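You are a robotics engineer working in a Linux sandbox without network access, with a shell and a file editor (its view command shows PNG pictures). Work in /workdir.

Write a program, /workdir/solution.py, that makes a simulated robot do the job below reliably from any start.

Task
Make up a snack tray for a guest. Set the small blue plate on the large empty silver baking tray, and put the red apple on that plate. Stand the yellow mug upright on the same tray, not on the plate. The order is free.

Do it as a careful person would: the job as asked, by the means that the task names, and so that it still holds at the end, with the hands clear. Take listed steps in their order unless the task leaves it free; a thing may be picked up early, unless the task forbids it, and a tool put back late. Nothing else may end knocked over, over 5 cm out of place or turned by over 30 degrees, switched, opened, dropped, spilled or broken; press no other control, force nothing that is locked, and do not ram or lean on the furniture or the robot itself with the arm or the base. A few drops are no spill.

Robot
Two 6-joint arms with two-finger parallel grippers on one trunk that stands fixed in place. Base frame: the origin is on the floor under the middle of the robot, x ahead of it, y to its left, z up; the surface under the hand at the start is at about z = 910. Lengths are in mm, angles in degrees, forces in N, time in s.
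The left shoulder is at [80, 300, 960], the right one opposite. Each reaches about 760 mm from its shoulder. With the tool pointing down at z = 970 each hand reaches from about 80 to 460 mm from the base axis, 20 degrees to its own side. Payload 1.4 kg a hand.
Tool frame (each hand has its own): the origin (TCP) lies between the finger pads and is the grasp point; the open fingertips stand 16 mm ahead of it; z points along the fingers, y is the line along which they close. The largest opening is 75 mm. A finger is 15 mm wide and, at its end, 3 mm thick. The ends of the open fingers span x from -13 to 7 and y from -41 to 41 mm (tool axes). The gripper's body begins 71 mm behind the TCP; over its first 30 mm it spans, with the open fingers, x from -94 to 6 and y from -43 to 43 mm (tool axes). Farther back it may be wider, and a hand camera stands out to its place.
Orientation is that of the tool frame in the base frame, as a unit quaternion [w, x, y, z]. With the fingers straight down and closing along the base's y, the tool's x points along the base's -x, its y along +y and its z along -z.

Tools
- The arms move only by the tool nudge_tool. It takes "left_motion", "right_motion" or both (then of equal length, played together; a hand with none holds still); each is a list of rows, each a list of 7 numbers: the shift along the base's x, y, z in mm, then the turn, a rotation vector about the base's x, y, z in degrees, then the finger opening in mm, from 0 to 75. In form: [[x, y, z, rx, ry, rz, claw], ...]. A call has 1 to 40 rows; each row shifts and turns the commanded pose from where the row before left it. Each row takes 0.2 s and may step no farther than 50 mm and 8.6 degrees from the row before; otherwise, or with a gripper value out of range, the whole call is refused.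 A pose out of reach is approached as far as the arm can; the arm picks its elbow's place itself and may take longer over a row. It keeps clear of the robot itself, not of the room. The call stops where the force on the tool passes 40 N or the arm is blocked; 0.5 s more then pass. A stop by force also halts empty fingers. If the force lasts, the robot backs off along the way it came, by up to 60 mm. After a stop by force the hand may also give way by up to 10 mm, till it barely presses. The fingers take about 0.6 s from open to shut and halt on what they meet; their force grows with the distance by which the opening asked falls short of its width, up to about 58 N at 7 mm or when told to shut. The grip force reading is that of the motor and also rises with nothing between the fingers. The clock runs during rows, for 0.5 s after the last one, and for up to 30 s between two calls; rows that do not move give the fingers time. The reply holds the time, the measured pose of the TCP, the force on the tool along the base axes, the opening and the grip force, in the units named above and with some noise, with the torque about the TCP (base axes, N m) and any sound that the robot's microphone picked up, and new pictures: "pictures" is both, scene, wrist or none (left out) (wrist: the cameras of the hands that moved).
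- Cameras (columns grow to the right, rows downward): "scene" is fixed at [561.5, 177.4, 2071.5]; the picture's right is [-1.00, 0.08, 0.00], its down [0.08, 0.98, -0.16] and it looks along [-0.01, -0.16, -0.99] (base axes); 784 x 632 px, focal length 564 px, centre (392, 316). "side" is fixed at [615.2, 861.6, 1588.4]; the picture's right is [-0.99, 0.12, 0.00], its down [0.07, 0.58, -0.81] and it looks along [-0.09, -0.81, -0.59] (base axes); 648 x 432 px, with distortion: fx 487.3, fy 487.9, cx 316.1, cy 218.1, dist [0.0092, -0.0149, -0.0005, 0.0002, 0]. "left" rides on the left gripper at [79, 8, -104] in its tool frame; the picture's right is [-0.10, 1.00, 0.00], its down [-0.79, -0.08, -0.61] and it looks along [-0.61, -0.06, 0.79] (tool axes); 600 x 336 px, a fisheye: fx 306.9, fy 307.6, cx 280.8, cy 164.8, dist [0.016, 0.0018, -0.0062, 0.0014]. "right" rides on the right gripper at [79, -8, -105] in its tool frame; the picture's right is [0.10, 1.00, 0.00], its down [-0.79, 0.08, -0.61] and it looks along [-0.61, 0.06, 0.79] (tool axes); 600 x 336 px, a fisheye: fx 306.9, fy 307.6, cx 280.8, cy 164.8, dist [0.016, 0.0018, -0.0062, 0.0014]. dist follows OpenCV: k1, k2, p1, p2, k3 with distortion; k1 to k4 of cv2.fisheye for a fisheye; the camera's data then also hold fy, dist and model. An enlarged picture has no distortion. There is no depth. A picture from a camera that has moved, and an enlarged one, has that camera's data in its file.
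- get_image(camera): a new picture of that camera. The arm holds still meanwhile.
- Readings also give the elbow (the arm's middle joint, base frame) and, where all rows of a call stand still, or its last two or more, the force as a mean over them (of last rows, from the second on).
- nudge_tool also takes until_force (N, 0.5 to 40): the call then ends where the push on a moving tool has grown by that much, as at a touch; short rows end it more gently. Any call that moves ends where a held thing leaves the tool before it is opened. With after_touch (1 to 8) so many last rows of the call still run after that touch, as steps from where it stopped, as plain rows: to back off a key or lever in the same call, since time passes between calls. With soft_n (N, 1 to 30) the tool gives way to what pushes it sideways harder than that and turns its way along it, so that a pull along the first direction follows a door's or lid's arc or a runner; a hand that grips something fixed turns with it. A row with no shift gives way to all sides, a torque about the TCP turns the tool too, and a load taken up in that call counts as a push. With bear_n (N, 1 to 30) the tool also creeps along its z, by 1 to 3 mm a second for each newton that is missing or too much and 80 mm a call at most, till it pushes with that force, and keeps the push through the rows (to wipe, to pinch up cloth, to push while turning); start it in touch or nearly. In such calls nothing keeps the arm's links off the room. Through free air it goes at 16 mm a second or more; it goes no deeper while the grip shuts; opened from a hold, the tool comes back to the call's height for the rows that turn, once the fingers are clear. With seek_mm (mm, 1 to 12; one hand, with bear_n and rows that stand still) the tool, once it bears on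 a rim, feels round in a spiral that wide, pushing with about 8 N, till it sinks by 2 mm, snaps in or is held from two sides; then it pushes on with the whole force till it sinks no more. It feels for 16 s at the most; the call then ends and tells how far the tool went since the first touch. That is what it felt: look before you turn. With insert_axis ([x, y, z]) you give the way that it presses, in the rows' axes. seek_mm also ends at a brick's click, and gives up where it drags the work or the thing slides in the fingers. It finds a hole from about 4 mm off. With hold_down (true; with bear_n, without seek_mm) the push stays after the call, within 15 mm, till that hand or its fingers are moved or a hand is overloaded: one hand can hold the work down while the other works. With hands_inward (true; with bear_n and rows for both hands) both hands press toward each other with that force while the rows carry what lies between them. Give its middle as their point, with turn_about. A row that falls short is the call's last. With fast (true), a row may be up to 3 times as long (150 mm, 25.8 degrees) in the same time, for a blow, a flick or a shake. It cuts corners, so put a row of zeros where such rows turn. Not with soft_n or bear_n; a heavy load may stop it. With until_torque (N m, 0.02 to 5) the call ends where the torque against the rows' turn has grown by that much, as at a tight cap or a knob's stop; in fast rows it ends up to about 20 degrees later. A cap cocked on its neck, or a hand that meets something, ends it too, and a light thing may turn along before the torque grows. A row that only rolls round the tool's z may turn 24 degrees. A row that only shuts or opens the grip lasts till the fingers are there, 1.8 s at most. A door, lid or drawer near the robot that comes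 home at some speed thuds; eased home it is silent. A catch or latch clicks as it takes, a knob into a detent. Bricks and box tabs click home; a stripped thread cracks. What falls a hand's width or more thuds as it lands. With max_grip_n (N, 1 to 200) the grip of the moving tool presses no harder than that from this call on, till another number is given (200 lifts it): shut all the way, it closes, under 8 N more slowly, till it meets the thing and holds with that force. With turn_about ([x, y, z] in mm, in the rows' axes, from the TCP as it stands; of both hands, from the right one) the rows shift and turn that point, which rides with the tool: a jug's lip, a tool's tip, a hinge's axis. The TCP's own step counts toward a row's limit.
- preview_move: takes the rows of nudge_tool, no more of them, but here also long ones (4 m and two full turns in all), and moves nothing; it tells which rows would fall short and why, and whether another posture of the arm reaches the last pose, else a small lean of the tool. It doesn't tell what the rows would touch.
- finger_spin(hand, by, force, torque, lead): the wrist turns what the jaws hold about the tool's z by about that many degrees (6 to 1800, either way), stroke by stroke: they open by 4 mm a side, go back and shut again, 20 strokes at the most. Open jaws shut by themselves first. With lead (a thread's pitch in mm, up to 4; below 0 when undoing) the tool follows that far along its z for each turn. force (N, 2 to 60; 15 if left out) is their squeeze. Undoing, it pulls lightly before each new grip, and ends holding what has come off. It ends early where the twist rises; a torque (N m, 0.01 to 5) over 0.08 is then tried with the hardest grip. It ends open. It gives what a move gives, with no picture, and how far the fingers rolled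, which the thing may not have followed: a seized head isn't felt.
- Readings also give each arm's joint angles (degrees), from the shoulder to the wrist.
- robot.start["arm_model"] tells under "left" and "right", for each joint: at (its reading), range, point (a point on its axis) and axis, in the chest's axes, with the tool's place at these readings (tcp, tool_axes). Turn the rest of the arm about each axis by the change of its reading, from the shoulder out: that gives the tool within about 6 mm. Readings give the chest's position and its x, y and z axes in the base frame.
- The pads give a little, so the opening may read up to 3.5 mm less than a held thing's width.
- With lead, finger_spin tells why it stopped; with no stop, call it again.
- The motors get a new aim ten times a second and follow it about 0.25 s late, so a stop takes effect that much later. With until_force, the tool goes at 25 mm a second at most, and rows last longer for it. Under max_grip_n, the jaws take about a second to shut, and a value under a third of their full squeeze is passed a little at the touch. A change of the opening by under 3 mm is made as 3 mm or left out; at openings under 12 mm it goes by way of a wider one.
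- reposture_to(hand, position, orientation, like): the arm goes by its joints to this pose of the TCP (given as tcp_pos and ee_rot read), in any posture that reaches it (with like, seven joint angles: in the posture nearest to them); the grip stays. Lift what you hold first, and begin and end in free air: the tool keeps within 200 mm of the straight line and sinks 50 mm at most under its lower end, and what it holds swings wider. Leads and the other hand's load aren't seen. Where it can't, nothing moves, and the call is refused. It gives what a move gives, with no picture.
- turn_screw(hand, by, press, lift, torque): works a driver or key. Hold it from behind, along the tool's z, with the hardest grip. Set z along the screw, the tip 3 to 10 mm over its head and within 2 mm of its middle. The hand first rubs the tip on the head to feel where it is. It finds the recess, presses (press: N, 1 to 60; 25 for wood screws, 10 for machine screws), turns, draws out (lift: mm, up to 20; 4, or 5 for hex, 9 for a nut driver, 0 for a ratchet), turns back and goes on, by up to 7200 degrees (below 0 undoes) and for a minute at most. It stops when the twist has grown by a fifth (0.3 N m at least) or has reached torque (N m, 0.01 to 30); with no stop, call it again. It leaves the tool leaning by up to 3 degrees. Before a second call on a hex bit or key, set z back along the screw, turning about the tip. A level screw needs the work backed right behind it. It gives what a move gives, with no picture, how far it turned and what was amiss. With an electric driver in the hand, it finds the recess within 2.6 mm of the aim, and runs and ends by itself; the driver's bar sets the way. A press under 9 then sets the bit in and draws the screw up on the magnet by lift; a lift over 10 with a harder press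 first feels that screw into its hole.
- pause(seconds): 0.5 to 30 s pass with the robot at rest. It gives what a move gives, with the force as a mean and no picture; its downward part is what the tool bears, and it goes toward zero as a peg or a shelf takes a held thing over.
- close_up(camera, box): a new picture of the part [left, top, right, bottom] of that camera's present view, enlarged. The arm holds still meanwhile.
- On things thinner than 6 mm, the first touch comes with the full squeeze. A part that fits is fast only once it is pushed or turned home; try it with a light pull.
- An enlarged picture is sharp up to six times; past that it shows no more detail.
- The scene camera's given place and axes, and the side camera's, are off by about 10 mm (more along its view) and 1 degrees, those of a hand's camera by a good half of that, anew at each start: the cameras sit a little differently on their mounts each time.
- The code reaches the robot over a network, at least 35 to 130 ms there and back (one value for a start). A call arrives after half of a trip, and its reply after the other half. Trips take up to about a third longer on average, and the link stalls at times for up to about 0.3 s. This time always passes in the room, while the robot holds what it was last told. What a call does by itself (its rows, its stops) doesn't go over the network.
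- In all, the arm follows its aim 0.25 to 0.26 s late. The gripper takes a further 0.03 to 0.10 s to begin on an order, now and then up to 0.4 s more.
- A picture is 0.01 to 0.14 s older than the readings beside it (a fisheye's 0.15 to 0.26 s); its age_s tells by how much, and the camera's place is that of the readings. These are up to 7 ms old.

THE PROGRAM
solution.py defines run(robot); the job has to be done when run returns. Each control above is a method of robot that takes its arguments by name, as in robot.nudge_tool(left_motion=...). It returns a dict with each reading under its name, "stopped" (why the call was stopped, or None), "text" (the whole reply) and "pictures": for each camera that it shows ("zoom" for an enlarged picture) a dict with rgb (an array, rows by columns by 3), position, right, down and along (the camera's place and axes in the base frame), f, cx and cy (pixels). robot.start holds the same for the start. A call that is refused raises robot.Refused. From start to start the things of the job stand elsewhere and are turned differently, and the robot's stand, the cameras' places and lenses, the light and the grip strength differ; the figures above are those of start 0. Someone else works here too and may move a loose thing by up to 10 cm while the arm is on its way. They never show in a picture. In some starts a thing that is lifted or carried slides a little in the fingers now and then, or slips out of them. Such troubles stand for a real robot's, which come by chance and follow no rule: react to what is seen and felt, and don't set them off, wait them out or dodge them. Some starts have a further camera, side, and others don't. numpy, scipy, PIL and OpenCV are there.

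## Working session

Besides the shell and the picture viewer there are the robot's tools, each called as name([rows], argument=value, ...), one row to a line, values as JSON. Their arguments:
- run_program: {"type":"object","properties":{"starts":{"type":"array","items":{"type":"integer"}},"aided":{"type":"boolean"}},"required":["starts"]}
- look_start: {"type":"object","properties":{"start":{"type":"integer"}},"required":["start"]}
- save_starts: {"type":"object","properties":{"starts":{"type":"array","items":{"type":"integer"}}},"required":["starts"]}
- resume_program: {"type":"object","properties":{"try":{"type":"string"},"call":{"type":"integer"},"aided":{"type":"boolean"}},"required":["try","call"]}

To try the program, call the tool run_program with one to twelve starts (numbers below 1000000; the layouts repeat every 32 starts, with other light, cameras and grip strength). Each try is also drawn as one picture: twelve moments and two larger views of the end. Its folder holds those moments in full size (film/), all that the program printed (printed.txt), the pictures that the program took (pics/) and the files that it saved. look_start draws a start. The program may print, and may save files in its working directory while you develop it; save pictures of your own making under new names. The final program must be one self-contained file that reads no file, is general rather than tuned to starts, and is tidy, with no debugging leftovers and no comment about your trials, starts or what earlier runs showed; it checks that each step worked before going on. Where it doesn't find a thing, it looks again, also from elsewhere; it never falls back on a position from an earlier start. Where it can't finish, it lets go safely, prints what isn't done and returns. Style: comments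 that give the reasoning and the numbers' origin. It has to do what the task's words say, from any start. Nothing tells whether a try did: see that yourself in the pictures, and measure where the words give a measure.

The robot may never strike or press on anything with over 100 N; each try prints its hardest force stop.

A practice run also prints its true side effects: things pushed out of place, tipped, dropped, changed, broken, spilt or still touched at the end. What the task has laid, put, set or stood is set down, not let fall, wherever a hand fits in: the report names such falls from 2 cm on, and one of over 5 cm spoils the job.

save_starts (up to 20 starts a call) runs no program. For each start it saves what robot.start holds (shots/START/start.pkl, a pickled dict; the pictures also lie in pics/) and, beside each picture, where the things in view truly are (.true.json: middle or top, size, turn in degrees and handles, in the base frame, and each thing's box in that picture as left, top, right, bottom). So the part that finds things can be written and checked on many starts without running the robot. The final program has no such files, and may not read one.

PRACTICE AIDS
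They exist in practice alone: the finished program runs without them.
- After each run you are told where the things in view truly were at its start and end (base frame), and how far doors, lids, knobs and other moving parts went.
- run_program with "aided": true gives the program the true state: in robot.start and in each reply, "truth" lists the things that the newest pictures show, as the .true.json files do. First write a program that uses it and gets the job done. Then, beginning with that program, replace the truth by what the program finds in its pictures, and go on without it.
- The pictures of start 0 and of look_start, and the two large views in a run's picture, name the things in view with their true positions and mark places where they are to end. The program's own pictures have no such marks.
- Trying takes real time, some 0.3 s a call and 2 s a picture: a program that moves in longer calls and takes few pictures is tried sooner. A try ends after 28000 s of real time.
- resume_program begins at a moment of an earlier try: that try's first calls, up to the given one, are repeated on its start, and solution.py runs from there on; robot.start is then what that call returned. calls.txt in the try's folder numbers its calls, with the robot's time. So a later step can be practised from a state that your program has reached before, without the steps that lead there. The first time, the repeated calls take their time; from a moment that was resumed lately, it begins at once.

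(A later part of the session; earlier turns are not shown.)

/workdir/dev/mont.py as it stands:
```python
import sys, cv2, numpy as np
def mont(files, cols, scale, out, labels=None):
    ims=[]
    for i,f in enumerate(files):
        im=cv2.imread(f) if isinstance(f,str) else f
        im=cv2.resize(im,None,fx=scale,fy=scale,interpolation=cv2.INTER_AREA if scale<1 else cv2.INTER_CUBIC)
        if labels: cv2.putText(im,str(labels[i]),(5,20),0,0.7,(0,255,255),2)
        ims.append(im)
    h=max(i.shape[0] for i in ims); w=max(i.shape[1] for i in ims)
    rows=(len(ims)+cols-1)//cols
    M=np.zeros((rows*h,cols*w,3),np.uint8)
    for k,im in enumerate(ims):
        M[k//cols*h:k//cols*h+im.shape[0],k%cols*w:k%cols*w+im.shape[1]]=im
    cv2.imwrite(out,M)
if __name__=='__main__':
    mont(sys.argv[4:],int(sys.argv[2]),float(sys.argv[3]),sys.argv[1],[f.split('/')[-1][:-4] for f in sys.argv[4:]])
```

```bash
    best = np.argsort(cost)[:40]
    return spots[best], cost[best]


def placing(arm, load, spots, spot_cost, table):
    """The best tool pose at which the load stands on one of the spots, and its cost."""
    shape = load.shape
    # The tool's orientation with the load upright and the fingers pointing along the base's x.
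    upright = load.axes.T
    upright = turn([0, 0, -bearing(upright[:, 2])]) @ upright
    # Leaning the load (its far side down) lifts the hand off the tray's rim; it rocks flat as it is let go.
    leans = {PLATE: [0.0, 3, 6, 9, 12], APPLE: [-12.0, -6, 0, 6, 12], MUG: [-4.0, 0, 4]}[shape]
    spot, swing, lean = combinations(np.arange(len(spots)), np.arange(-70, 71, 7.0), leans)
    yaw = bearing((spots[spot] - arm.linkage.foot).T) + swing
    R = turn(yaw[:, None] * UP) @ turn(lean[:, None] * [0, 1, 0]) @ upright
    rise = UNDERSIDES[shape][0][0] * np.sin(np.radians(np.abs(lean)))
    p = spots[spot] + rise[:, None] * UP - R @ load.foot
    cost = spot_cost[spot] + (swing / 110) ** 2 + (lean / {PLATE: 14, APPLE: 14, MUG: 5}[shape]) ** 2
    others = table.without(shape)
    if shape is MUG:
        handle = spots[spot] + 76 * R @ load.axes[:, 0]
        cost = cost + shortfall(table.depth(handle) + 15, 35)
        for x, y, radius, _ in others.cylinders():
            cost = cost + shortfall(apart(handle, np.array([x, y, 0])) - radius - 5, 20)
    order, cost = cheapest(arm, p, R, 50 * way_out(shape, R), cost, OPENINGS[shape], others,
                           8 if shape is PLATE else 14, floor=shape is not PLATE)
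    return (p[order[0]], R[order[0]]), cost[0]


def route(arm, goal, table, load=None):
    """The lowest way to a pose that clears the things on the worktop: up, across and down."""
    best = (-np.inf, None)
    for rise in range(0, 200, 10):
        level = min(arm.p[2], goal[0][2]) + rise
        a, b = (arm.linkage.nearest(p + (level - p[2]) * UP, R) if level > p[2] else (p, R) for p, R in (arm.pose, goal))
        if load is None:
            path = line(arm.pose, a, 35) + arm.by_joints(a, b, 45) + line(b, goal, 30)
        else:       # straight, so that the load stays upright and low
            path = line(arm.pose, a, 20) + [arm.linkage.nearest(*s) for s in line(a, b, 28)] + line(b, goal, 20)
        p, R = (np.array(x) for x in zip(arm.pose, *path))
        # The margins cover the arm's straying between readings; near its ends a way can't be clearer than they are.
        spare = clearance(arm, p, R, arm.width if load else max(arm.width, arm.opening), table) - (16 if load else 28)
        if load is not None:
            spare = np.minimum(spare, table.gap(p[:, None] + load.underside() @ R.transpose(0, 2, 1)).min(1) - 12)
        excused = np.minimum(*(min(spare[k], 0) - 2 + 0.25 * np.linalg.norm(p - p[k], axis=1) for k in (0, -1)))
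        worst = (spare - np.minimum(excused, 0)).min()
        if worst >= 0:
            return path
        if worst > best[0] + 1:
            best = (worst, path)
    return best[1]
E
cat >> dev/p0_const.py <<'E'
TRAY_WALL = 16.0
TRAY_FLOOR = 2.0
PLATE_FLOOR = 5.0
BOARD = 14.0
OPEN = 75.0
E
cat > dev/p7_job.py <<'E'


OPENINGS = {PLATE: 20.0, MUG: 40.0, APPLE: OPEN}            # on the way to a thing and from it
HELD_WIDTHS = {PLATE: (1.5, 12.0), MUG: (1.5, 16.0), APPLE: (52.0, 72.0)}
LOOKS = {PLATE: (85, 40, 22), MUG: (80, 42), APPLE: (85, 48, 22)}     # mm before the grasp; the last is still clear of it
CARRY = 32.0        # height of a carried thing over where it stood: the tray's rim or the biscuits (18) and a margin


class Job:
    def __init__(self, robot):
        self.robot = robot
        self.left, self.right = Arm(robot, "left"), Arm(robot, "right")
        self.scene_rise = None
        self.table = None
        self.mug_first = False

    # Looking

    def scene(self):
        view = View(self.robot.get_image(camera="scene")["pictures"]["scene"])
        view.position[2] += self.scene_rise or 0.0
        return view

    def survey(self):
        view = self.scene()
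        if self.scene_rise is None:
            tray = find_tray(view, 6)
            if tray is None:
                raise Trouble("the tray is not to be seen")
            self.scene_rise = TOP - tray.foot[2]
            view.position[2] += self.scene_rise
        tray = find_tray(view)
        if tray is None:
            raise Trouble("the tray is not to be seen")
        table = Table(tray, {}, [])
        for shape in (PLATE, MUG, APPLE):
            thing = find(view, shape, grid(*AREA, TOP), FLAT)
            if thing is not None:
                table.things[shape] = self.on_its_support(view, thing, table)
        if MUG in table.things:
            table.things[MUG] = turned_to_handle(view, table.things[MUG])[0]
        known = [t for s, t in table.things.items() if s is not PLATE]
        self.table = Table(tray, table.things, find_clutter(view, known))

    def on_its_support(self, view, thing, table):
        z = TOP
        round_it = view.project(thing.foot + (thing.shape.radius + 12) * heading(np.arange(0, 360, 15.0)))
        if table.depth(thing.foot) > 0:
            z += TRAY_FLOOR
        elif np.median(sample(view.light, round_it)) < np.percentile(view.light, 70) - 0.9:
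            z += BOARD
        if thing.shape is APPLE and PLATE in table.things and apart(thing.foot, table.things[PLATE].foot) < 60:
            z = table.things[PLATE].foot[2] + PLATE_FLOOR
        foot = view.on_level(view.project(thing.foot), z)
        return fit_outline(view, Sighting(thing.shape, foot, thing.R), FLAT, (4, 3))

    def missing(self):
        table, things = self.table, self.table.things
        plate, mug, apple = (things.get(s) for s in (PLATE, MUG, APPLE))
        done = {
            PLATE: plate is not None and table.depth(plate.foot) > PLATE.radius + 2,
            APPLE: apple is not None and plate is not None and apart(apple.foot, plate.foot) < 50,
            MUG: mug is not None and table.depth(mug.foot) > MUG.radius + TRAY_WALL - 4
            and (plate is None or apart(mug.foot, plate.foot) > PLATE.radius + MUG.radius - 2),
        }
        return [shape for shape, ok in done.items() if not ok]

    def locate(self, arm, expected, within, held=False):
        """The thing as the hand's camera sees it within so many mm of where it is expected, or None."""
        view = arm.look()
        shape = expected.shape
        lean = 0 if shape is APPLE else 8 if held else 2.5
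        freedom = [8, 8, 8, lean, lean, 0]
        seen = fit_outline(view, expected, freedom, (8, 5, 4, 3, 3)) if within < 30 else None
        if seen is None or seen.matched < 0.6:
            places = grid(expected.foot - within, expected.foot + within, expected.foot[2])
            seen = find(view, shape, places, freedom, expected.R)
        return seen

    # Moving

    def seen_by(self, arm):
        return self.table.shifted(arm.offset)

    def park(self, arm):
        goal = arm.linkage.pose([30 if arm is self.left else -30, -35, 112, 70, 0, 0])
        if np.linalg.norm(arm.p - goal[0]) > 25:
            arm.follow(route(arm, goal, self.seen_by(arm)) if self.table else arm.by_joints(arm.pose, goal, 45))

    def prepare(self):
        for arm in (self.left, self.right):
            if arm.p[2] < 1010:
                arm.follow(line(arm.pose, (np.append(arm.p[:2], 1010.0), arm.R), 35))
            views = [View(self.robot.start["pictures"][arm.side]), arm.picture()]
            self.park(arm)
            arm.calibrate(views + [arm.picture()])

    def plan(self, arm, shape, table):
        thing = table.things[shape]
        spots = spots_for(shape, table, self.left.linkage.foot, self.mug_first)
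        best = (np.inf, None)
        for grasp in grasps(arm, thing, table):
            if grasp.cost < best[0]:
                cost = grasp.cost + placing(arm, Load(thing, *grasp.pose(thing)), *spots, table)[1]
                best = min(best, (cost, grasp), key=lambda option: option[0])
        return best[1]

    def pick(self, arm, shape):
        table = self.seen_by(arm)
        thing = table.things[shape]
        grasp = self.plan(arm, shape, table)
        first = LOOKS[shape][0]
        arm.opening = grasp.opening
        p, R = grasp.pose(thing, first)
        arm.follow(route(arm, arm.linkage.nearest(p + 15 * UP, R), table))
        seen = self.locate(arm, thing, 60)
        if seen is None:
            raise Trouble(f"the {shape.name} is not where it was")
        arm.offset = seen.foot - self.table.things[shape].foot
        for back in LOOKS[shape]:
            arm.settle(*grasp.pose(seen, back), within=4 if back == first else 1.5)
            last, seen = seen, self.locate(arm, seen, 20)
            if seen is None or apart(seen.foot, last.foot) > 18:
                raise Trouble(f"the {shape.name} has moved")
        arm.offset = seen.foot - self.table.things[shape].foot
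        arm.settle(*grasp.pose(seen, LOOKS[shape][-1]))
        arm.settle(*grasp.pose(seen), step=12, tries=2)
        load = Load(seen, *arm.pose)
        arm.grip(0.0, max_grip_n=30 if shape is APPLE else 200)
        self.check_grip(arm, shape)
        arm.relax()
        arm.settle(*arm.linkage.nearest(arm.p + CARRY * UP, arm.R), within=4, step=15, tries=4)
        return self.weigh_up(arm, load)

    def check_grip(self, arm, shape):
        low, high = HELD_WIDTHS[shape]
        if not low < arm.width < high:
            raise Trouble(f"the {shape.name} is not in the hand")

    def weigh_up(self, arm, load):
        self.check_grip(arm, load.shape)
        seen = self.locate(arm, load.at(*arm.pose), 20, held=True)
        return load if seen is None else Load(seen, *arm.pose)

    def place(self, arm, load):
        shape = load.shape
        table = self.seen_by(arm).without(shape)
        (p, R), _ = placing(arm, load, *spots_for(shape, table, self.left.linkage.foot, self.mug_first), table)
        above = arm.linkage.nearest(p + CARRY * UP, R)
        arm.follow(route(arm, above, table, load))
        arm.settle(*above, within=3)
        load = self.weigh_up(arm, load)
        (p, R), _ = placing(arm, load, *spots_for(shape, table, self.left.linkage.foot, self.mug_first), table)
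        arm.settle(*arm.linkage.nearest(p + 22 * UP, R), within=3)
        self.lower(arm, p, R)
        self.let_go(arm, shape)

    def lower(self, arm, p, R):
        z, stalled = arm.p[2], 0
        while stalled < 2:
            z -= 6
            if z < p[2] - 45:
                raise Trouble("nothing was felt under the load")
            before = arm.p[2]
            arm.follow([arm.linkage.nearest(np.append(p[:2], z), R)], learn=False)
            stalled = stalled + 1 if before - arm.p[2] < 1.8 and arm.p[2] < p[2] + 16 else 0
        arm.relax()

    def let_go(self, arm, shape):
        arm.grip(OPENINGS[shape])
        way = way_out(shape, arm.R)
        if shape is PLATE:
            arm.follow(line(arm.pose, (arm.p + 24 * unit(way * [1, 1, 0.75]), arm.R), 10))
        arm.follow(line(arm.pose, arm.linkage.nearest(arm.p + 60 * way, arm.R), 15))

    def work(self):
        self.prepare()
        for _ in range(8):
            self.survey()
            missing = self.missing()
            if not missing:
                return []
            if APPLE in missing and MUG in missing and APPLE in self.table.things:
                table = self.seen_by(self.left)
                costs = [grasps(self.left, table.things[APPLE], t)[0].cost for t in (table, table.without(MUG))]
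                self.mug_first = costs[0] > costs[1] + 0.4
            else:
                self.mug_first = False
            shape = PLATE if PLATE in missing else MUG if self.mug_first or APPLE not in missing else APPLE
            arm = self.right if shape is PLATE else self.left
            try:
                if shape not in self.table.things:
                    raise Trouble(f"the {shape.name} is not to be seen")
                self.place(arm, self.pick(arm, shape))
            except Trouble as trouble:
                print(trouble)
                self.let_go(arm, shape)
            self.park(arm)
        return missing


FLAT = [10, 10, 0, 0, 0, 0]


def run(robot):
    missing = Job(robot).work()
    print("Not done: " + ", ".join(shape.name for shape in missing) if missing else "The snack tray is made up.")
E
cat > dev/x_dev.py <<'E'


# ---- development hooks ----
import pickle, time as _time
np.set_printoptions(precision=1, suppress=True, linewidth=170)
LF=open('log.txt','w'); LOG=[]; NV=[0]; TRUTH={}; NOW=[0]
def log(*a): print(f'{NOW[0]:.0f}',*a,file=LF,flush=True)
NAMES={'plate':'small plate','mug':'mug','apple':'eating apple','tray':'baking tray'}
def tr(shape):
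    t=TRUTH.get(NAMES[shape.name])
    return '' if not t else f"T{np.array(t['centre'])-(18*heading(t['yaw']) if shape is MUG else 0)} tilt{t['tilt']} yaw{t['yaw']:.0f}"
def snap(view,tag,*fits):
    im=view.rgb[...,::-1].copy()
    for fit in fits:
        if fit is None: continue
        pts,_=fit.shape.edges(view,fit.foot,fit.R,50)
        if fit.shape is MUG: pts=np.concatenate([pts,[(r,0,h) for r,h in HANDLE]])
        for u in view.project(fit.foot+pts@fit.R.T):
            if np.all(np.abs(u)<5000): cv2.circle(im,tuple(u.round().astype(int).tolist()),1,(0,255,0),-1)
    cv2.imwrite(f'v{NV[0]:02d}_{tag}.jpg',im); NV[0]+=1
def wrapm(cls,name,after=None,before=None):
    old=getattr(cls,name)
    def new(*a,**k):
        if before: before(*a,**k)
        r=old(*a,**k)
        if after: after(r,*a,**k)
        return r
    setattr(cls,name,new)
def _rd(r,arm,reply):
    NOW[0]=reply['time_s']
    for t in reply.get('truth',[]): TRUTH[t['name']]=t
    extra=[l for l in reply['text'].split('\n') if any(w in l for w in ('sound','stopped','reach','heard'))and not l.startswith('truth')]
    if extra: log('   TEXT',extra)
wrapm(Arm,'_read',_rd)
wrapm(Arm,'calibrate',lambda r,a,v: log('cal',a.side,round(r,2),a.mount[0]))
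LAST={}
def _look(v,a):
    LAST['view']=v
wrapm(Arm,'look',_look)
def _scene(v,*a): LAST['scene']=v
wrapm(Job,'scene',_scene)
def _loc(r,job,arm,exp,*a,**k):
    v=LAST['view']; snap(v,exp.shape.name,r)
    LOG.append(dict(n=NV[0]-1,shape=exp.shape.name,pic=arm.reply['pictures'][arm.side],position=v.position,axes=v.axes,p=arm.p,R=arm.R,width=arm.width,foot=exp.foot,footR=exp.R,args=a,kw=k,truth=dict(TRUTH)))
    if r is None: log(f' v{NV[0]-1} locate',exp.shape.name,'NONE',tr(exp.shape))
    else: log(f' v{NV[0]-1} locate',exp.shape.name,r.foot,'d',r.foot-exp.foot,'up',r.R[:2,2]*57.3,f'm{r.matched:.2f} v{r.visible:.2f}','tool',arm.R.T@(r.foot+r.R@r.shape.middle-arm.p),tr(exp.shape))
wrapm(Job,'locate',_loc)
def _sv(r,job,*a,**k):
    t=job.table; snap(LAST['scene'],'scene',t.tray,*t.things.values())
    log(f'v{NV[0]-1} SURVEY tray',t.tray.foot,round(bearing(t.tray.R[:,0])),f'm{t.tray.matched:.2f}',*[f'| {s.name} {x.foot} m{x.matched:.2f}'+(f' h{bearing(x.R[:,0]):.0f}' if s is MUG else '') for s,x in t.things.items()],'clutter',len(t.clutter))
wrapm(Job,'survey',_sv)
def tiltof(R): return np.degrees(np.arccos(-R[2,2])).round()
wrapm(Job,'plan',lambda g,job,arm,shape,*a: log('PLAN',shape.name,'mug_first',job.mug_first,'cost',round(g.cost,2),'tilt',tiltof(g.R),'yaw',round(bearing(g.R[:,2])),'y',g.R[:,1]))
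wrapm(Arm,'settle',lambda r,a,p,R,**k: log('   settle',p,'err',a.p-p,turn_between(R,a.R),'sag',a.sag))
wrapm(Arm,'grip',lambda r,a,o,**k: log('   grip',o,a.width,a.reply[a.side+'_finger_force'],a.p))
def _fol(r,a,poses,learn=True):
    if not learn: log('     down',poses[-1][0][2].round(1),a.p,a.reply[a.side+'_contact_force'])
    elif len(poses)>9: log('   move',len(poses),'to',poses[-1][0],'tilt',tiltof(a.R),'err',a.p-poses[-1][0],'zmax',max(x[0][2] for x in poses).round())
wrapm(Arm,'follow',_fol)
wrapm(Job,'lower',before=lambda job,arm,p,R: log('  LOWER to',p,'tilt',tiltof(R),'yaw',round(bearing(R[:,2]))))
_init=Trouble.__init__
def _ti(self,*a): _init(self,*a); log('TROUBLE',*a)
Trouble.__init__=_ti
_run=run
def run(robot):
    try: _run(robot)
    finally: pickle.dump(LOG,open('log.pkl','wb'))
E
cat > dev/build.sh <<'E'
#!/bin/bash
# build.sh [final]: concatenates the modules; without "final" the dev hooks are appended
cd /workdir
if [ "$1" = final ]; then cat dev/p[0-9]_*.py > solution.py; else cat dev/p[0-9]_*.py dev/x_dev.py > solution.py; fi
python3 -m py_compile solution.py
E
chmod +x dev/build.sh; dev/build.sh
cat > dev/t_plan.py <<'E'
exec(open('dev/lib.py').read())
class Rb: pass
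def table_of(s):
    th={t['name']:t for t in json.load(open(f'shots/{s}/pics/000_scene.true.json'))['things']}
    def S(shape,n,z):
        t=th[n]; c=np.array([*t['centre'][:2],z])
        if shape is MUG: c=c-18*heading(t['yaw'])
        return Sighting(shape,c,turn([0,0,t['yaw']]))
    g=th['granite worktop saver']['centre']; lx,ly=g[0]+198,g[1]+770
    cl=[(lx+d,ly,22,956) for d in (-30,-10,10,30)]+[(g[0]+85,g[1]+135,33,942)]
    return Table(S(TRAY,'baking tray',910),{PLATE:S(PLATE,'small plate',924),MUG:S(MUG,'mug',910),APPLE:S(APPLE,'eating apple',910)},cl)
tl=lambda R: np.degrees(np.arccos(-R[2,2])).round()
for s in map(int,sys.argv[1:]):
    rb=Rb(); rb.start=pickle.load(open(f'shots/{s}/start.pkl','rb')); job=Job(rb); table=table_of(s); t0=time.time()
    costs=[grasps(job.left,table.things[APPLE],t)[0].cost for t in (table,table.without(MUG))]
    job.mug_first=costs[0]>costs[1]+0.4; o=f'{s} {"M" if job.mug_first else "A"}'
    for shape in ([PLATE,MUG,APPLE] if job.mug_first else [PLATE,APPLE,MUG]):
        arm=job.right if shape is PLATE else job.left; th=table.things[shape]
        g=job.plan(arm,shape,table); p,R=g.pose(th); load=Load(th,p,R)
        gap=clearance(arm,p[None],R[None],g.opening,table.without(shape),shape is not PLATE)[0]; room=arm.linkage.solve(p,R)[1]
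        (p2,R2),c=placing(arm,load,*spots_for(shape,table,job.left.linkage.foot,job.mug_first),table)
        gap2=clearance(arm,p2[None],R2[None],g.opening,table.without(shape),shape is not PLATE)[0]; room2=arm.linkage.solve(p2,R2)[1]
        new=load.at(p2,R2); table.things[shape]=Sighting(shape,new.foot,turn([0,0,bearing(new.R[:,0])]))
        o+=f' | {shape.name[0]} c{g.cost:.1f} t{tl(R):.0f} g{gap:.0f} r{room:.0f} > c{c:.1f} t{tl(R2):.0f} g{gap2:.0f} r{room2:.0f} d{table.depth(new.foot)-shape.radius:.0f}'
    print(o,f"sep{apart(table.things[MUG].foot,table.things[PLATE].foot)-115:.0f} {time.time()-t0:.0f}s",flush=True)
E
python3 dev/t_plan.py $(seq 0 31)
```

```text
0 A | p c0.0 t60 g114 r32 > c0.5 t60 g16 r30 d40 | a c0.9 t46 g8 r43 > c3.0 t52 g0 r40 d82 | m c0.1 t30 g65 r40 > c0.2 t30 g53 r24 d45 sep33 1s
1 A | p c0.0 t60 g114 r25 > c0.0 t60 g19 r31 d40 | a c0.3 t52 g16 r45 > c1.1 t58 g6 r74 d82 | m c0.0 t26 g65 r32 > c0.0 t26 g61 r32 d55 sep37 1s
2 A | p c0.0 t60 g114 r32 > c0.3 t60 g15 r31 d40 | a c0.3 t52 g16 r19 > c1.1 t58 g6 r59 d82 | m c0.1 t30 g65 r41 > c0.2 t30 g57 r25 d45 sep33 1s
3 A | p c0.0 t60 g114 r24 > c0.0 t60 g34 r30 d50 | a c0.3 t52 g16 r42 > c1.1 t58 g6 r72 d92 | m c0.0 t22 g66 r30 > c0.0 t22 g61 r24 d55 sep36 1s
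4 A | p c0.0 t60 g114 r31 > c0.0 t60 g21 r31 d40 | a c0.2 t46 g17 r26 > c1.2 t52 g6 r57 d82 | m c0.1 t30 g48 r33 > c0.0 t30 g55 r33 d45 sep37 1s
5 M | p c0.0 t60 g114 r25 > c0.1 t57 g10 r43 d40 | m c0.0 t26 g62 r30 > c0.0 t26 g54 r25 d45 | a c0.3 t52 g16 r55 > c1.1 t58 g6 r65 d82 sep38 1s
6 A | p c0.0 t60 g114 r27 > c0.1 t60 g26 r31 d40 | a c0.3 t52 g16 r32 > c1.1 t58 g6 r63 d82 | m c0.0 t22 g66 r32 > c0.0 t22 g57 r24 d45 sep36 1s
7 M | p c0.0 t60 g114 r24 > c0.0 t60 g34 r31 d50 | m c0.1 t26 g65 r28 > c0.0 t26 g58 r30 d55 | a c0.2 t49 g17 r47 > c1.1 t55 g6 r71 d92 sep38 1s
8 A | p c0.0 t60 g114 r23 > c0.1 t60 g10 r30 d40 | a c0.3 t52 g16 r39 > c1.1 t58 g6 r66 d82 | m c0.0 t22 g66 r27 > c0.0 t22 g62 r22 d45 sep33 1s
9 A | p c0.0 t60 g114 r25 > c0.0 t60 g16 r30 d40 | a c12.3 t64 g-1 r10 > c66.8 t52 g-10 r67 d82 | m c0.1 t30 g65 r33 > c0.0 t30 g62 r34 d45 sep37 1s
10 A | p c0.0 t60 g114 r21 > c0.0 t57 g12 r31 d40 | a c0.3 t49 g17 r51 > c1.1 t55 g6 r68 d82 | m c0.0 t22 g66 r29 > c0.0 t22 g66 r27 d55 sep37 1s
11 A | p c0.0 t60 g114 r32 > c0.3 t60 g29 r30 d40 | a c0.3 t52 g16 r44 > c1.1 t58 g6 r50 d82 | m c0.0 t26 g65 r32 > c0.0 t26 g55 r24 d45 sep38 1s
12 A | p c0.0 t60 g114 r28 > c0.6 t60 g26 r30 d40 | a c0.3 t52 g14 r51 > c1.1 t58 g6 r44 d82 | m c0.0 t26 g65 r32 > c0.0 t26 g59 r24 d45 sep36 1s
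13 A | p c0.0 t60 g114 r23 > c0.1 t60 g29 r31 d40 | a c0.3 t52 g16 r56 > c1.1 t58 g6 r57 d82 | m c0.0 t26 g65 r36 > c0.1 t26 g60 r22 d45 sep38 1s
14 A | p c0.0 t60 g114 r32 > c2.6 t60 g17 r30 d40 | a c0.3 t52 g16 r55 > c1.2 t58 g6 r13 d78 | m c0.4 t38 g64 r48 > c0.8 t38 g50 r29 d35 sep31 2s
15 A | p c0.0 t60 g115 r17 > c0.2 t60 g28 r32 d40 | a c0.3 t52 g16 r73 > c1.1 t58 g6 r58 d82 | m c0.0 t22 g66 r31 > c0.0 t22 g56 r22 d45 sep36 1s
16 A | p c0.0 t60 g45 r22 > c2.3 t60 g17 r31 d40 | a c1.6 t58 g6 r15 > c15.3 t52 g-2 r6 d73 | m c0.3 t34 g65 r39 > c0.8 t34 g49 r21 d35 sep31 1s
17 A | p c0.0 t60 g114 r31 > c0.0 t60 g27 r31 d40 | a c0.3 t52 g16 r42 > c1.1 t58 g6 r69 d82 | m c0.1 t30 g65 r35 > c0.0 t30 g52 r36 d45 sep35 1s
18 M | p c0.0 t60 g114 r31 > c0.1 t60 g20 r31 d40 | m c0.1 t30 g65 r34 > c0.0 t30 g56 r32 d45 | a c0.2 t46 g17 r33 > c1.2 t52 g6 r54 d82 sep34 1s
19 A | p c0.0 t60 g114 r21 > c1.6 t60 g19 r30 d40 | a c0.3 t52 g16 r68 > c1.1 t58 g6 r25 d82 | m c0.2 t34 g65 r47 > c0.3 t34 g61 r26 d45 sep28 1s
20 A | p c0.0 t60 g114 r25 > c0.3 t60 g26 r30 d40 | a c0.3 t52 g16 r74 > c1.1 t58 g6 r54 d82 | m c0.0 t22 g66 r28 > c0.0 t22 g51 r22 d45 sep38 1s
21 A | p c0.0 t60 g114 r24 > c0.0 t60 g10 r31 d50 | a c0.8 t55 g9 r18 > c1.2 t55 g5 r72 d92 | m c0.0 t22 g66 r28 > c0.0 t22 g68 r29 d55 sep45 1s
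22 A | p c0.0 t60 g115 r17 > c0.3 t60 g19 r31 d40 | a c0.3 t52 g16 r57 > c1.1 t58 g6 r57 d82 | m c0.2 t34 g65 r46 > c0.1 t34 g49 r27 d45 sep33 1s
23 A | p c0.0 t60 g114 r23 > c0.0 t60 g35 r31 d40 | a c0.3 t40 g15 r24 > c1.3 t46 g5 r54 d82 | m c0.0 t22 g66 r28 > c0.0 t22 g55 r22 d45 sep60 1s
24 A | p c0.0 t60 g114 r20 > c0.5 t60 g15 r30 d40 | a c0.7 t55 g12 r13 > c0.6 t55 g8 r48 d82 | m c0.1 t30 g65 r42 > c0.3 t30 g54 r25 d45 sep28 1s
25 A | p c0.0 t60 g114 r22 > c0.5 t60 g26 r31 d40 | a c0.3 t52 g16 r47 > c1.1 t58 g6 r47 d82 | m c0.0 t26 g65 r29 > c0.1 t26 g55 r24 d45 sep38 1s
26 A | p c0.0 t60 g114 r29 > c0.1 t60 g20 r30 d40 | a c0.3 t52 g16 r24 > c1.1 t58 g6 r64 d82 | m c0.0 t26 g65 r35 > c0.0 t26 g57 r25 d45 sep34 1s
27 A | p c0.0 t60 g114 r32 > c0.4 t60 g26 r31 d40 | a c0.3 t52 g16 r44 > c1.1 t58 g6 r49 d82 | m c0.1 t26 g65 r28 > c0.0 t26 g50 r28 d45 sep38 1s
28 A | p c0.0 t60 g114 r32 > c0.3 t60 g26 r30 d40 | a c0.2 t40 g17 r39 > c1.3 t46 g5 r29 d82 | m c0.1 t26 g65 r32 > c0.0 t26 g53 r28 d45 sep38 1s
29 A | p c0.0 t60 g104 r23 > c0.3 t60 g15 r31 d40 | a c0.3 t52 g16 r64 > c1.1 t58 g6 r59 d82 | m c0.2 t34 g65 r43 > c0.2 t34 g51 r23 d45 sep33 1s
30 A | p c0.0 t60 g114 r26 > c0.2 t60 g18 r31 d40 | a c0.3 t52 g16 r49 > c1.1 t58 g6 r58 d82 | m c0.0 t26 g50 r36 > c0.1 t26 g53 r24 d45 sep33 2s
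31 A | p c0.0 t60 g114 r23 > c0.9 t60 g20 r30 d40 | a c0.3 t43 g17 r24 > c1.2 t49 g6 r20 d82 | m c0.1 t30 g65 r39 > c0.2 t30 g53 r29 d45 sep28 2s
```

```bash
cd /workdir; ls dev; wc -l dev/p*.py; cat dev/build.sh dev/lib.py dev/x_dev.py
```

```text
build.sh
col.py
lib.py
manh.py
mont.py
p0_const.py
p1_geom.py
p2_arm.py
p3_motion.py
p4_vision.py
p5_hand.py
p6_plan.py
p7_job.py
summ.py
t_cal.py
t_kin.py
t_lag.py
t_plan.py
t_scene.py
tips.py
tips2.py
x_base.py
x_dev.py
x_log.py
    9 dev/p0_const.py
  121 dev/p1_geom.py
   80 dev/p2_arm.py
  124 dev/p3_motion.py
  240 dev/p4_vision.py
   68 dev/p5_hand.py
  235 dev/p6_plan.py
  207 dev/p7_job.py
 1084 total
#!/bin/bash
# build.sh [final]: concatenates the modules; without "final" the dev hooks are appended
cd /workdir
if [ "$1" = final ]; then cat dev/p[0-9]_*.py > solution.py; else cat dev/p[0-9]_*.py dev/x_dev.py > solution.py; fi
python3 -m py_compile solution.py
import os,pickle,sys,json,time
exec(''.join(open('/workdir/dev/'+f).read() for f in sorted(os.listdir('/workdir/dev')) if f.startswith('p') and f[1].isdigit() and f.endswith('.py')))
sys.path.insert(0,'/workdir/dev')
from mont import mont
np.set_printoptions(precision=1, suppress=True, linewidth=170)
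def draw(im,view,shape,fit,col=(0,255,0),k=1):
    if fit is None: return
    pts,_=shape.edges(view,fit.foot,fit.R,60)
    for u in view.project(fit.foot+pts@fit.R.T):
        if np.all(np.abs(u)<5000): cv2.circle(im,tuple(((u+.5)*k-.5).round().astype(int).tolist()),1,col,-1)


# ---- development hooks ----
import pickle, time as _time
np.set_printoptions(precision=1, suppress=True, linewidth=170)
LF=open('log.txt','w'); LOG=[]; NV=[0]; TRUTH={}; NOW=[0]
def log(*a): print(f'{NOW[0]:.0f}',*a,file=LF,flush=True)
NAMES={'plate':'small plate','mug':'mug','apple':'eating apple','tray':'baking tray'}
def tr(shape):
    t=TRUTH.get(NAMES[shape.name])
    return '' if not t else f"T{np.array(t['centre'])-(18*heading(t['yaw']) if shape is MUG else 0)} tilt{t['tilt']} yaw{t['yaw']:.0f}"
def snap(view,tag,*fits):
    im=view.rgb[...,::-1].copy()
    for fit in fits:
        if fit is None: continue
        pts,_=fit.shape.edges(view,fit.foot,fit.R,50)
        if fit.shape is MUG: pts=np.concatenate([pts,[(r,0,h) for r,h in HANDLE]])
        for u in view.project(fit.foot+pts@fit.R.T):
            if np.all(np.abs(u)<5000): cv2.circle(im,tuple(u.round().astype(int).tolist()),1,(0,255,0),-1)
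    cv2.imwrite(f'v{NV[0]:02d}_{tag}.jpg',im); NV[0]+=1
def wrapm(cls,name,after=None,before=None):
    old=getattr(cls,name)
    def new(*a,**k):
        if before: before(*a,**k)
        r=old(*a,**k)
        if after: after(r,*a,**k)
        return r
    setattr(cls,name,new)
def _rd(r,arm,reply):
    NOW[0]=reply['time_s']
    for t in reply.get('truth',[]): TRUTH[t['name']]=t
    extra=[l for l in reply['text'].split('\n') if any(w in l for w in ('sound','stopped','reach','heard'))and not l.startswith('truth')]
    if extra: log('   TEXT',extra)
wrapm(Arm,'_read',_rd)
wrapm(Arm,'calibrate',lambda r,a,v: log('cal',a.side,round(r,2),a.mount[0]))
LAST={}
def _look(v,a):
    LAST['view']=v
wrapm(Arm,'look',_look)
def _scene(v,*a): LAST['scene']=v
wrapm(Job,'scene',_scene)
def _loc(r,job,arm,exp,*a,**k):
    v=LAST['view']; snap(v,exp.shape.name,r)
    LOG.append(dict(n=NV[0]-1,shape=exp.shape.name,pic=arm.reply['pictures'][arm.side],position=v.position,axes=v.axes,p=arm.p,R=arm.R,width=arm.width,foot=exp.foot,footR=exp.R,args=a,kw=k,truth=dict(TRUTH)))
    if r is None: log(f' v{NV[0]-1} locate',exp.shape.name,'NONE',tr(exp.shape))
    else: log(f' v{NV[0]-1} locate',exp.shape.name,r.foot,'d',r.foot-exp.foot,'up',r.R[:2,2]*57.3,f'm{r.matched:.2f} v{r.visible:.2f}','tool',arm.R.T@(r.foot+r.R@r.shape.middle-arm.p),tr(exp.shape))
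wrapm(Job,'locate',_loc)
def _sv(r,job,*a,**k):
    t=job.table; snap(LAST['scene'],'scene',t.tray,*t.things.values())
    log(f'v{NV[0]-1} SURVEY tray',t.tray.foot,round(bearing(t.tray.R[:,0])),f'm{t.tray.matched:.2f}',*[f'| {s.name} {x.foot} m{x.matched:.2f}'+(f' h{bearing(x.R[:,0]):.0f}' if s is MUG else '') for s,x in t.things.items()],'clutter',len(t.clutter))
wrapm(Job,'survey',_sv)
def tiltof(R): return np.degrees(np.arccos(-R[2,2])).round()
wrapm(Job,'plan',lambda g,job,arm,shape,*a: log('PLAN',shape.name,'mug_first',job.mug_first,'cost',round(g.cost,2),'tilt',tiltof(g.R),'yaw',round(bearing(g.R[:,2])),'y',g.R[:,1]))
wrapm(Arm,'settle',lambda r,a,p,R,**k: log('   settle',p,'err',a.p-p,turn_between(R,a.R),'sag',a.sag))
wrapm(Arm,'grip',lambda r,a,o,**k: log('   grip',o,a.width,a.reply[a.side+'_finger_force'],a.p))
def _fol(r,a,poses,learn=True):
    if not learn: log('     down',poses[-1][0][2].round(1),a.p,a.reply[a.side+'_contact_force'])
    elif len(poses)>9: log('   move',len(poses),'to',poses[-1][0],'tilt',tiltof(a.R),'err',a.p-poses[-1][0],'zmax',max(x[0][2] for x in poses).round())
wrapm(Arm,'follow',_fol)
wrapm(Job,'lower',before=lambda job,arm,p,R: log('  LOWER to',p,'tilt',tiltof(R),'yaw',round(bearing(R[:,2]))))
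_init=Trouble.__init__
def _ti(self,*a): _init(self,*a); log('TROUBLE',*a)
Trouble.__init__=_ti
_run=run
def run(robot):
    try: _run(robot)
    finally: pickle.dump(LOG,open('log.pkl','wb'))
```

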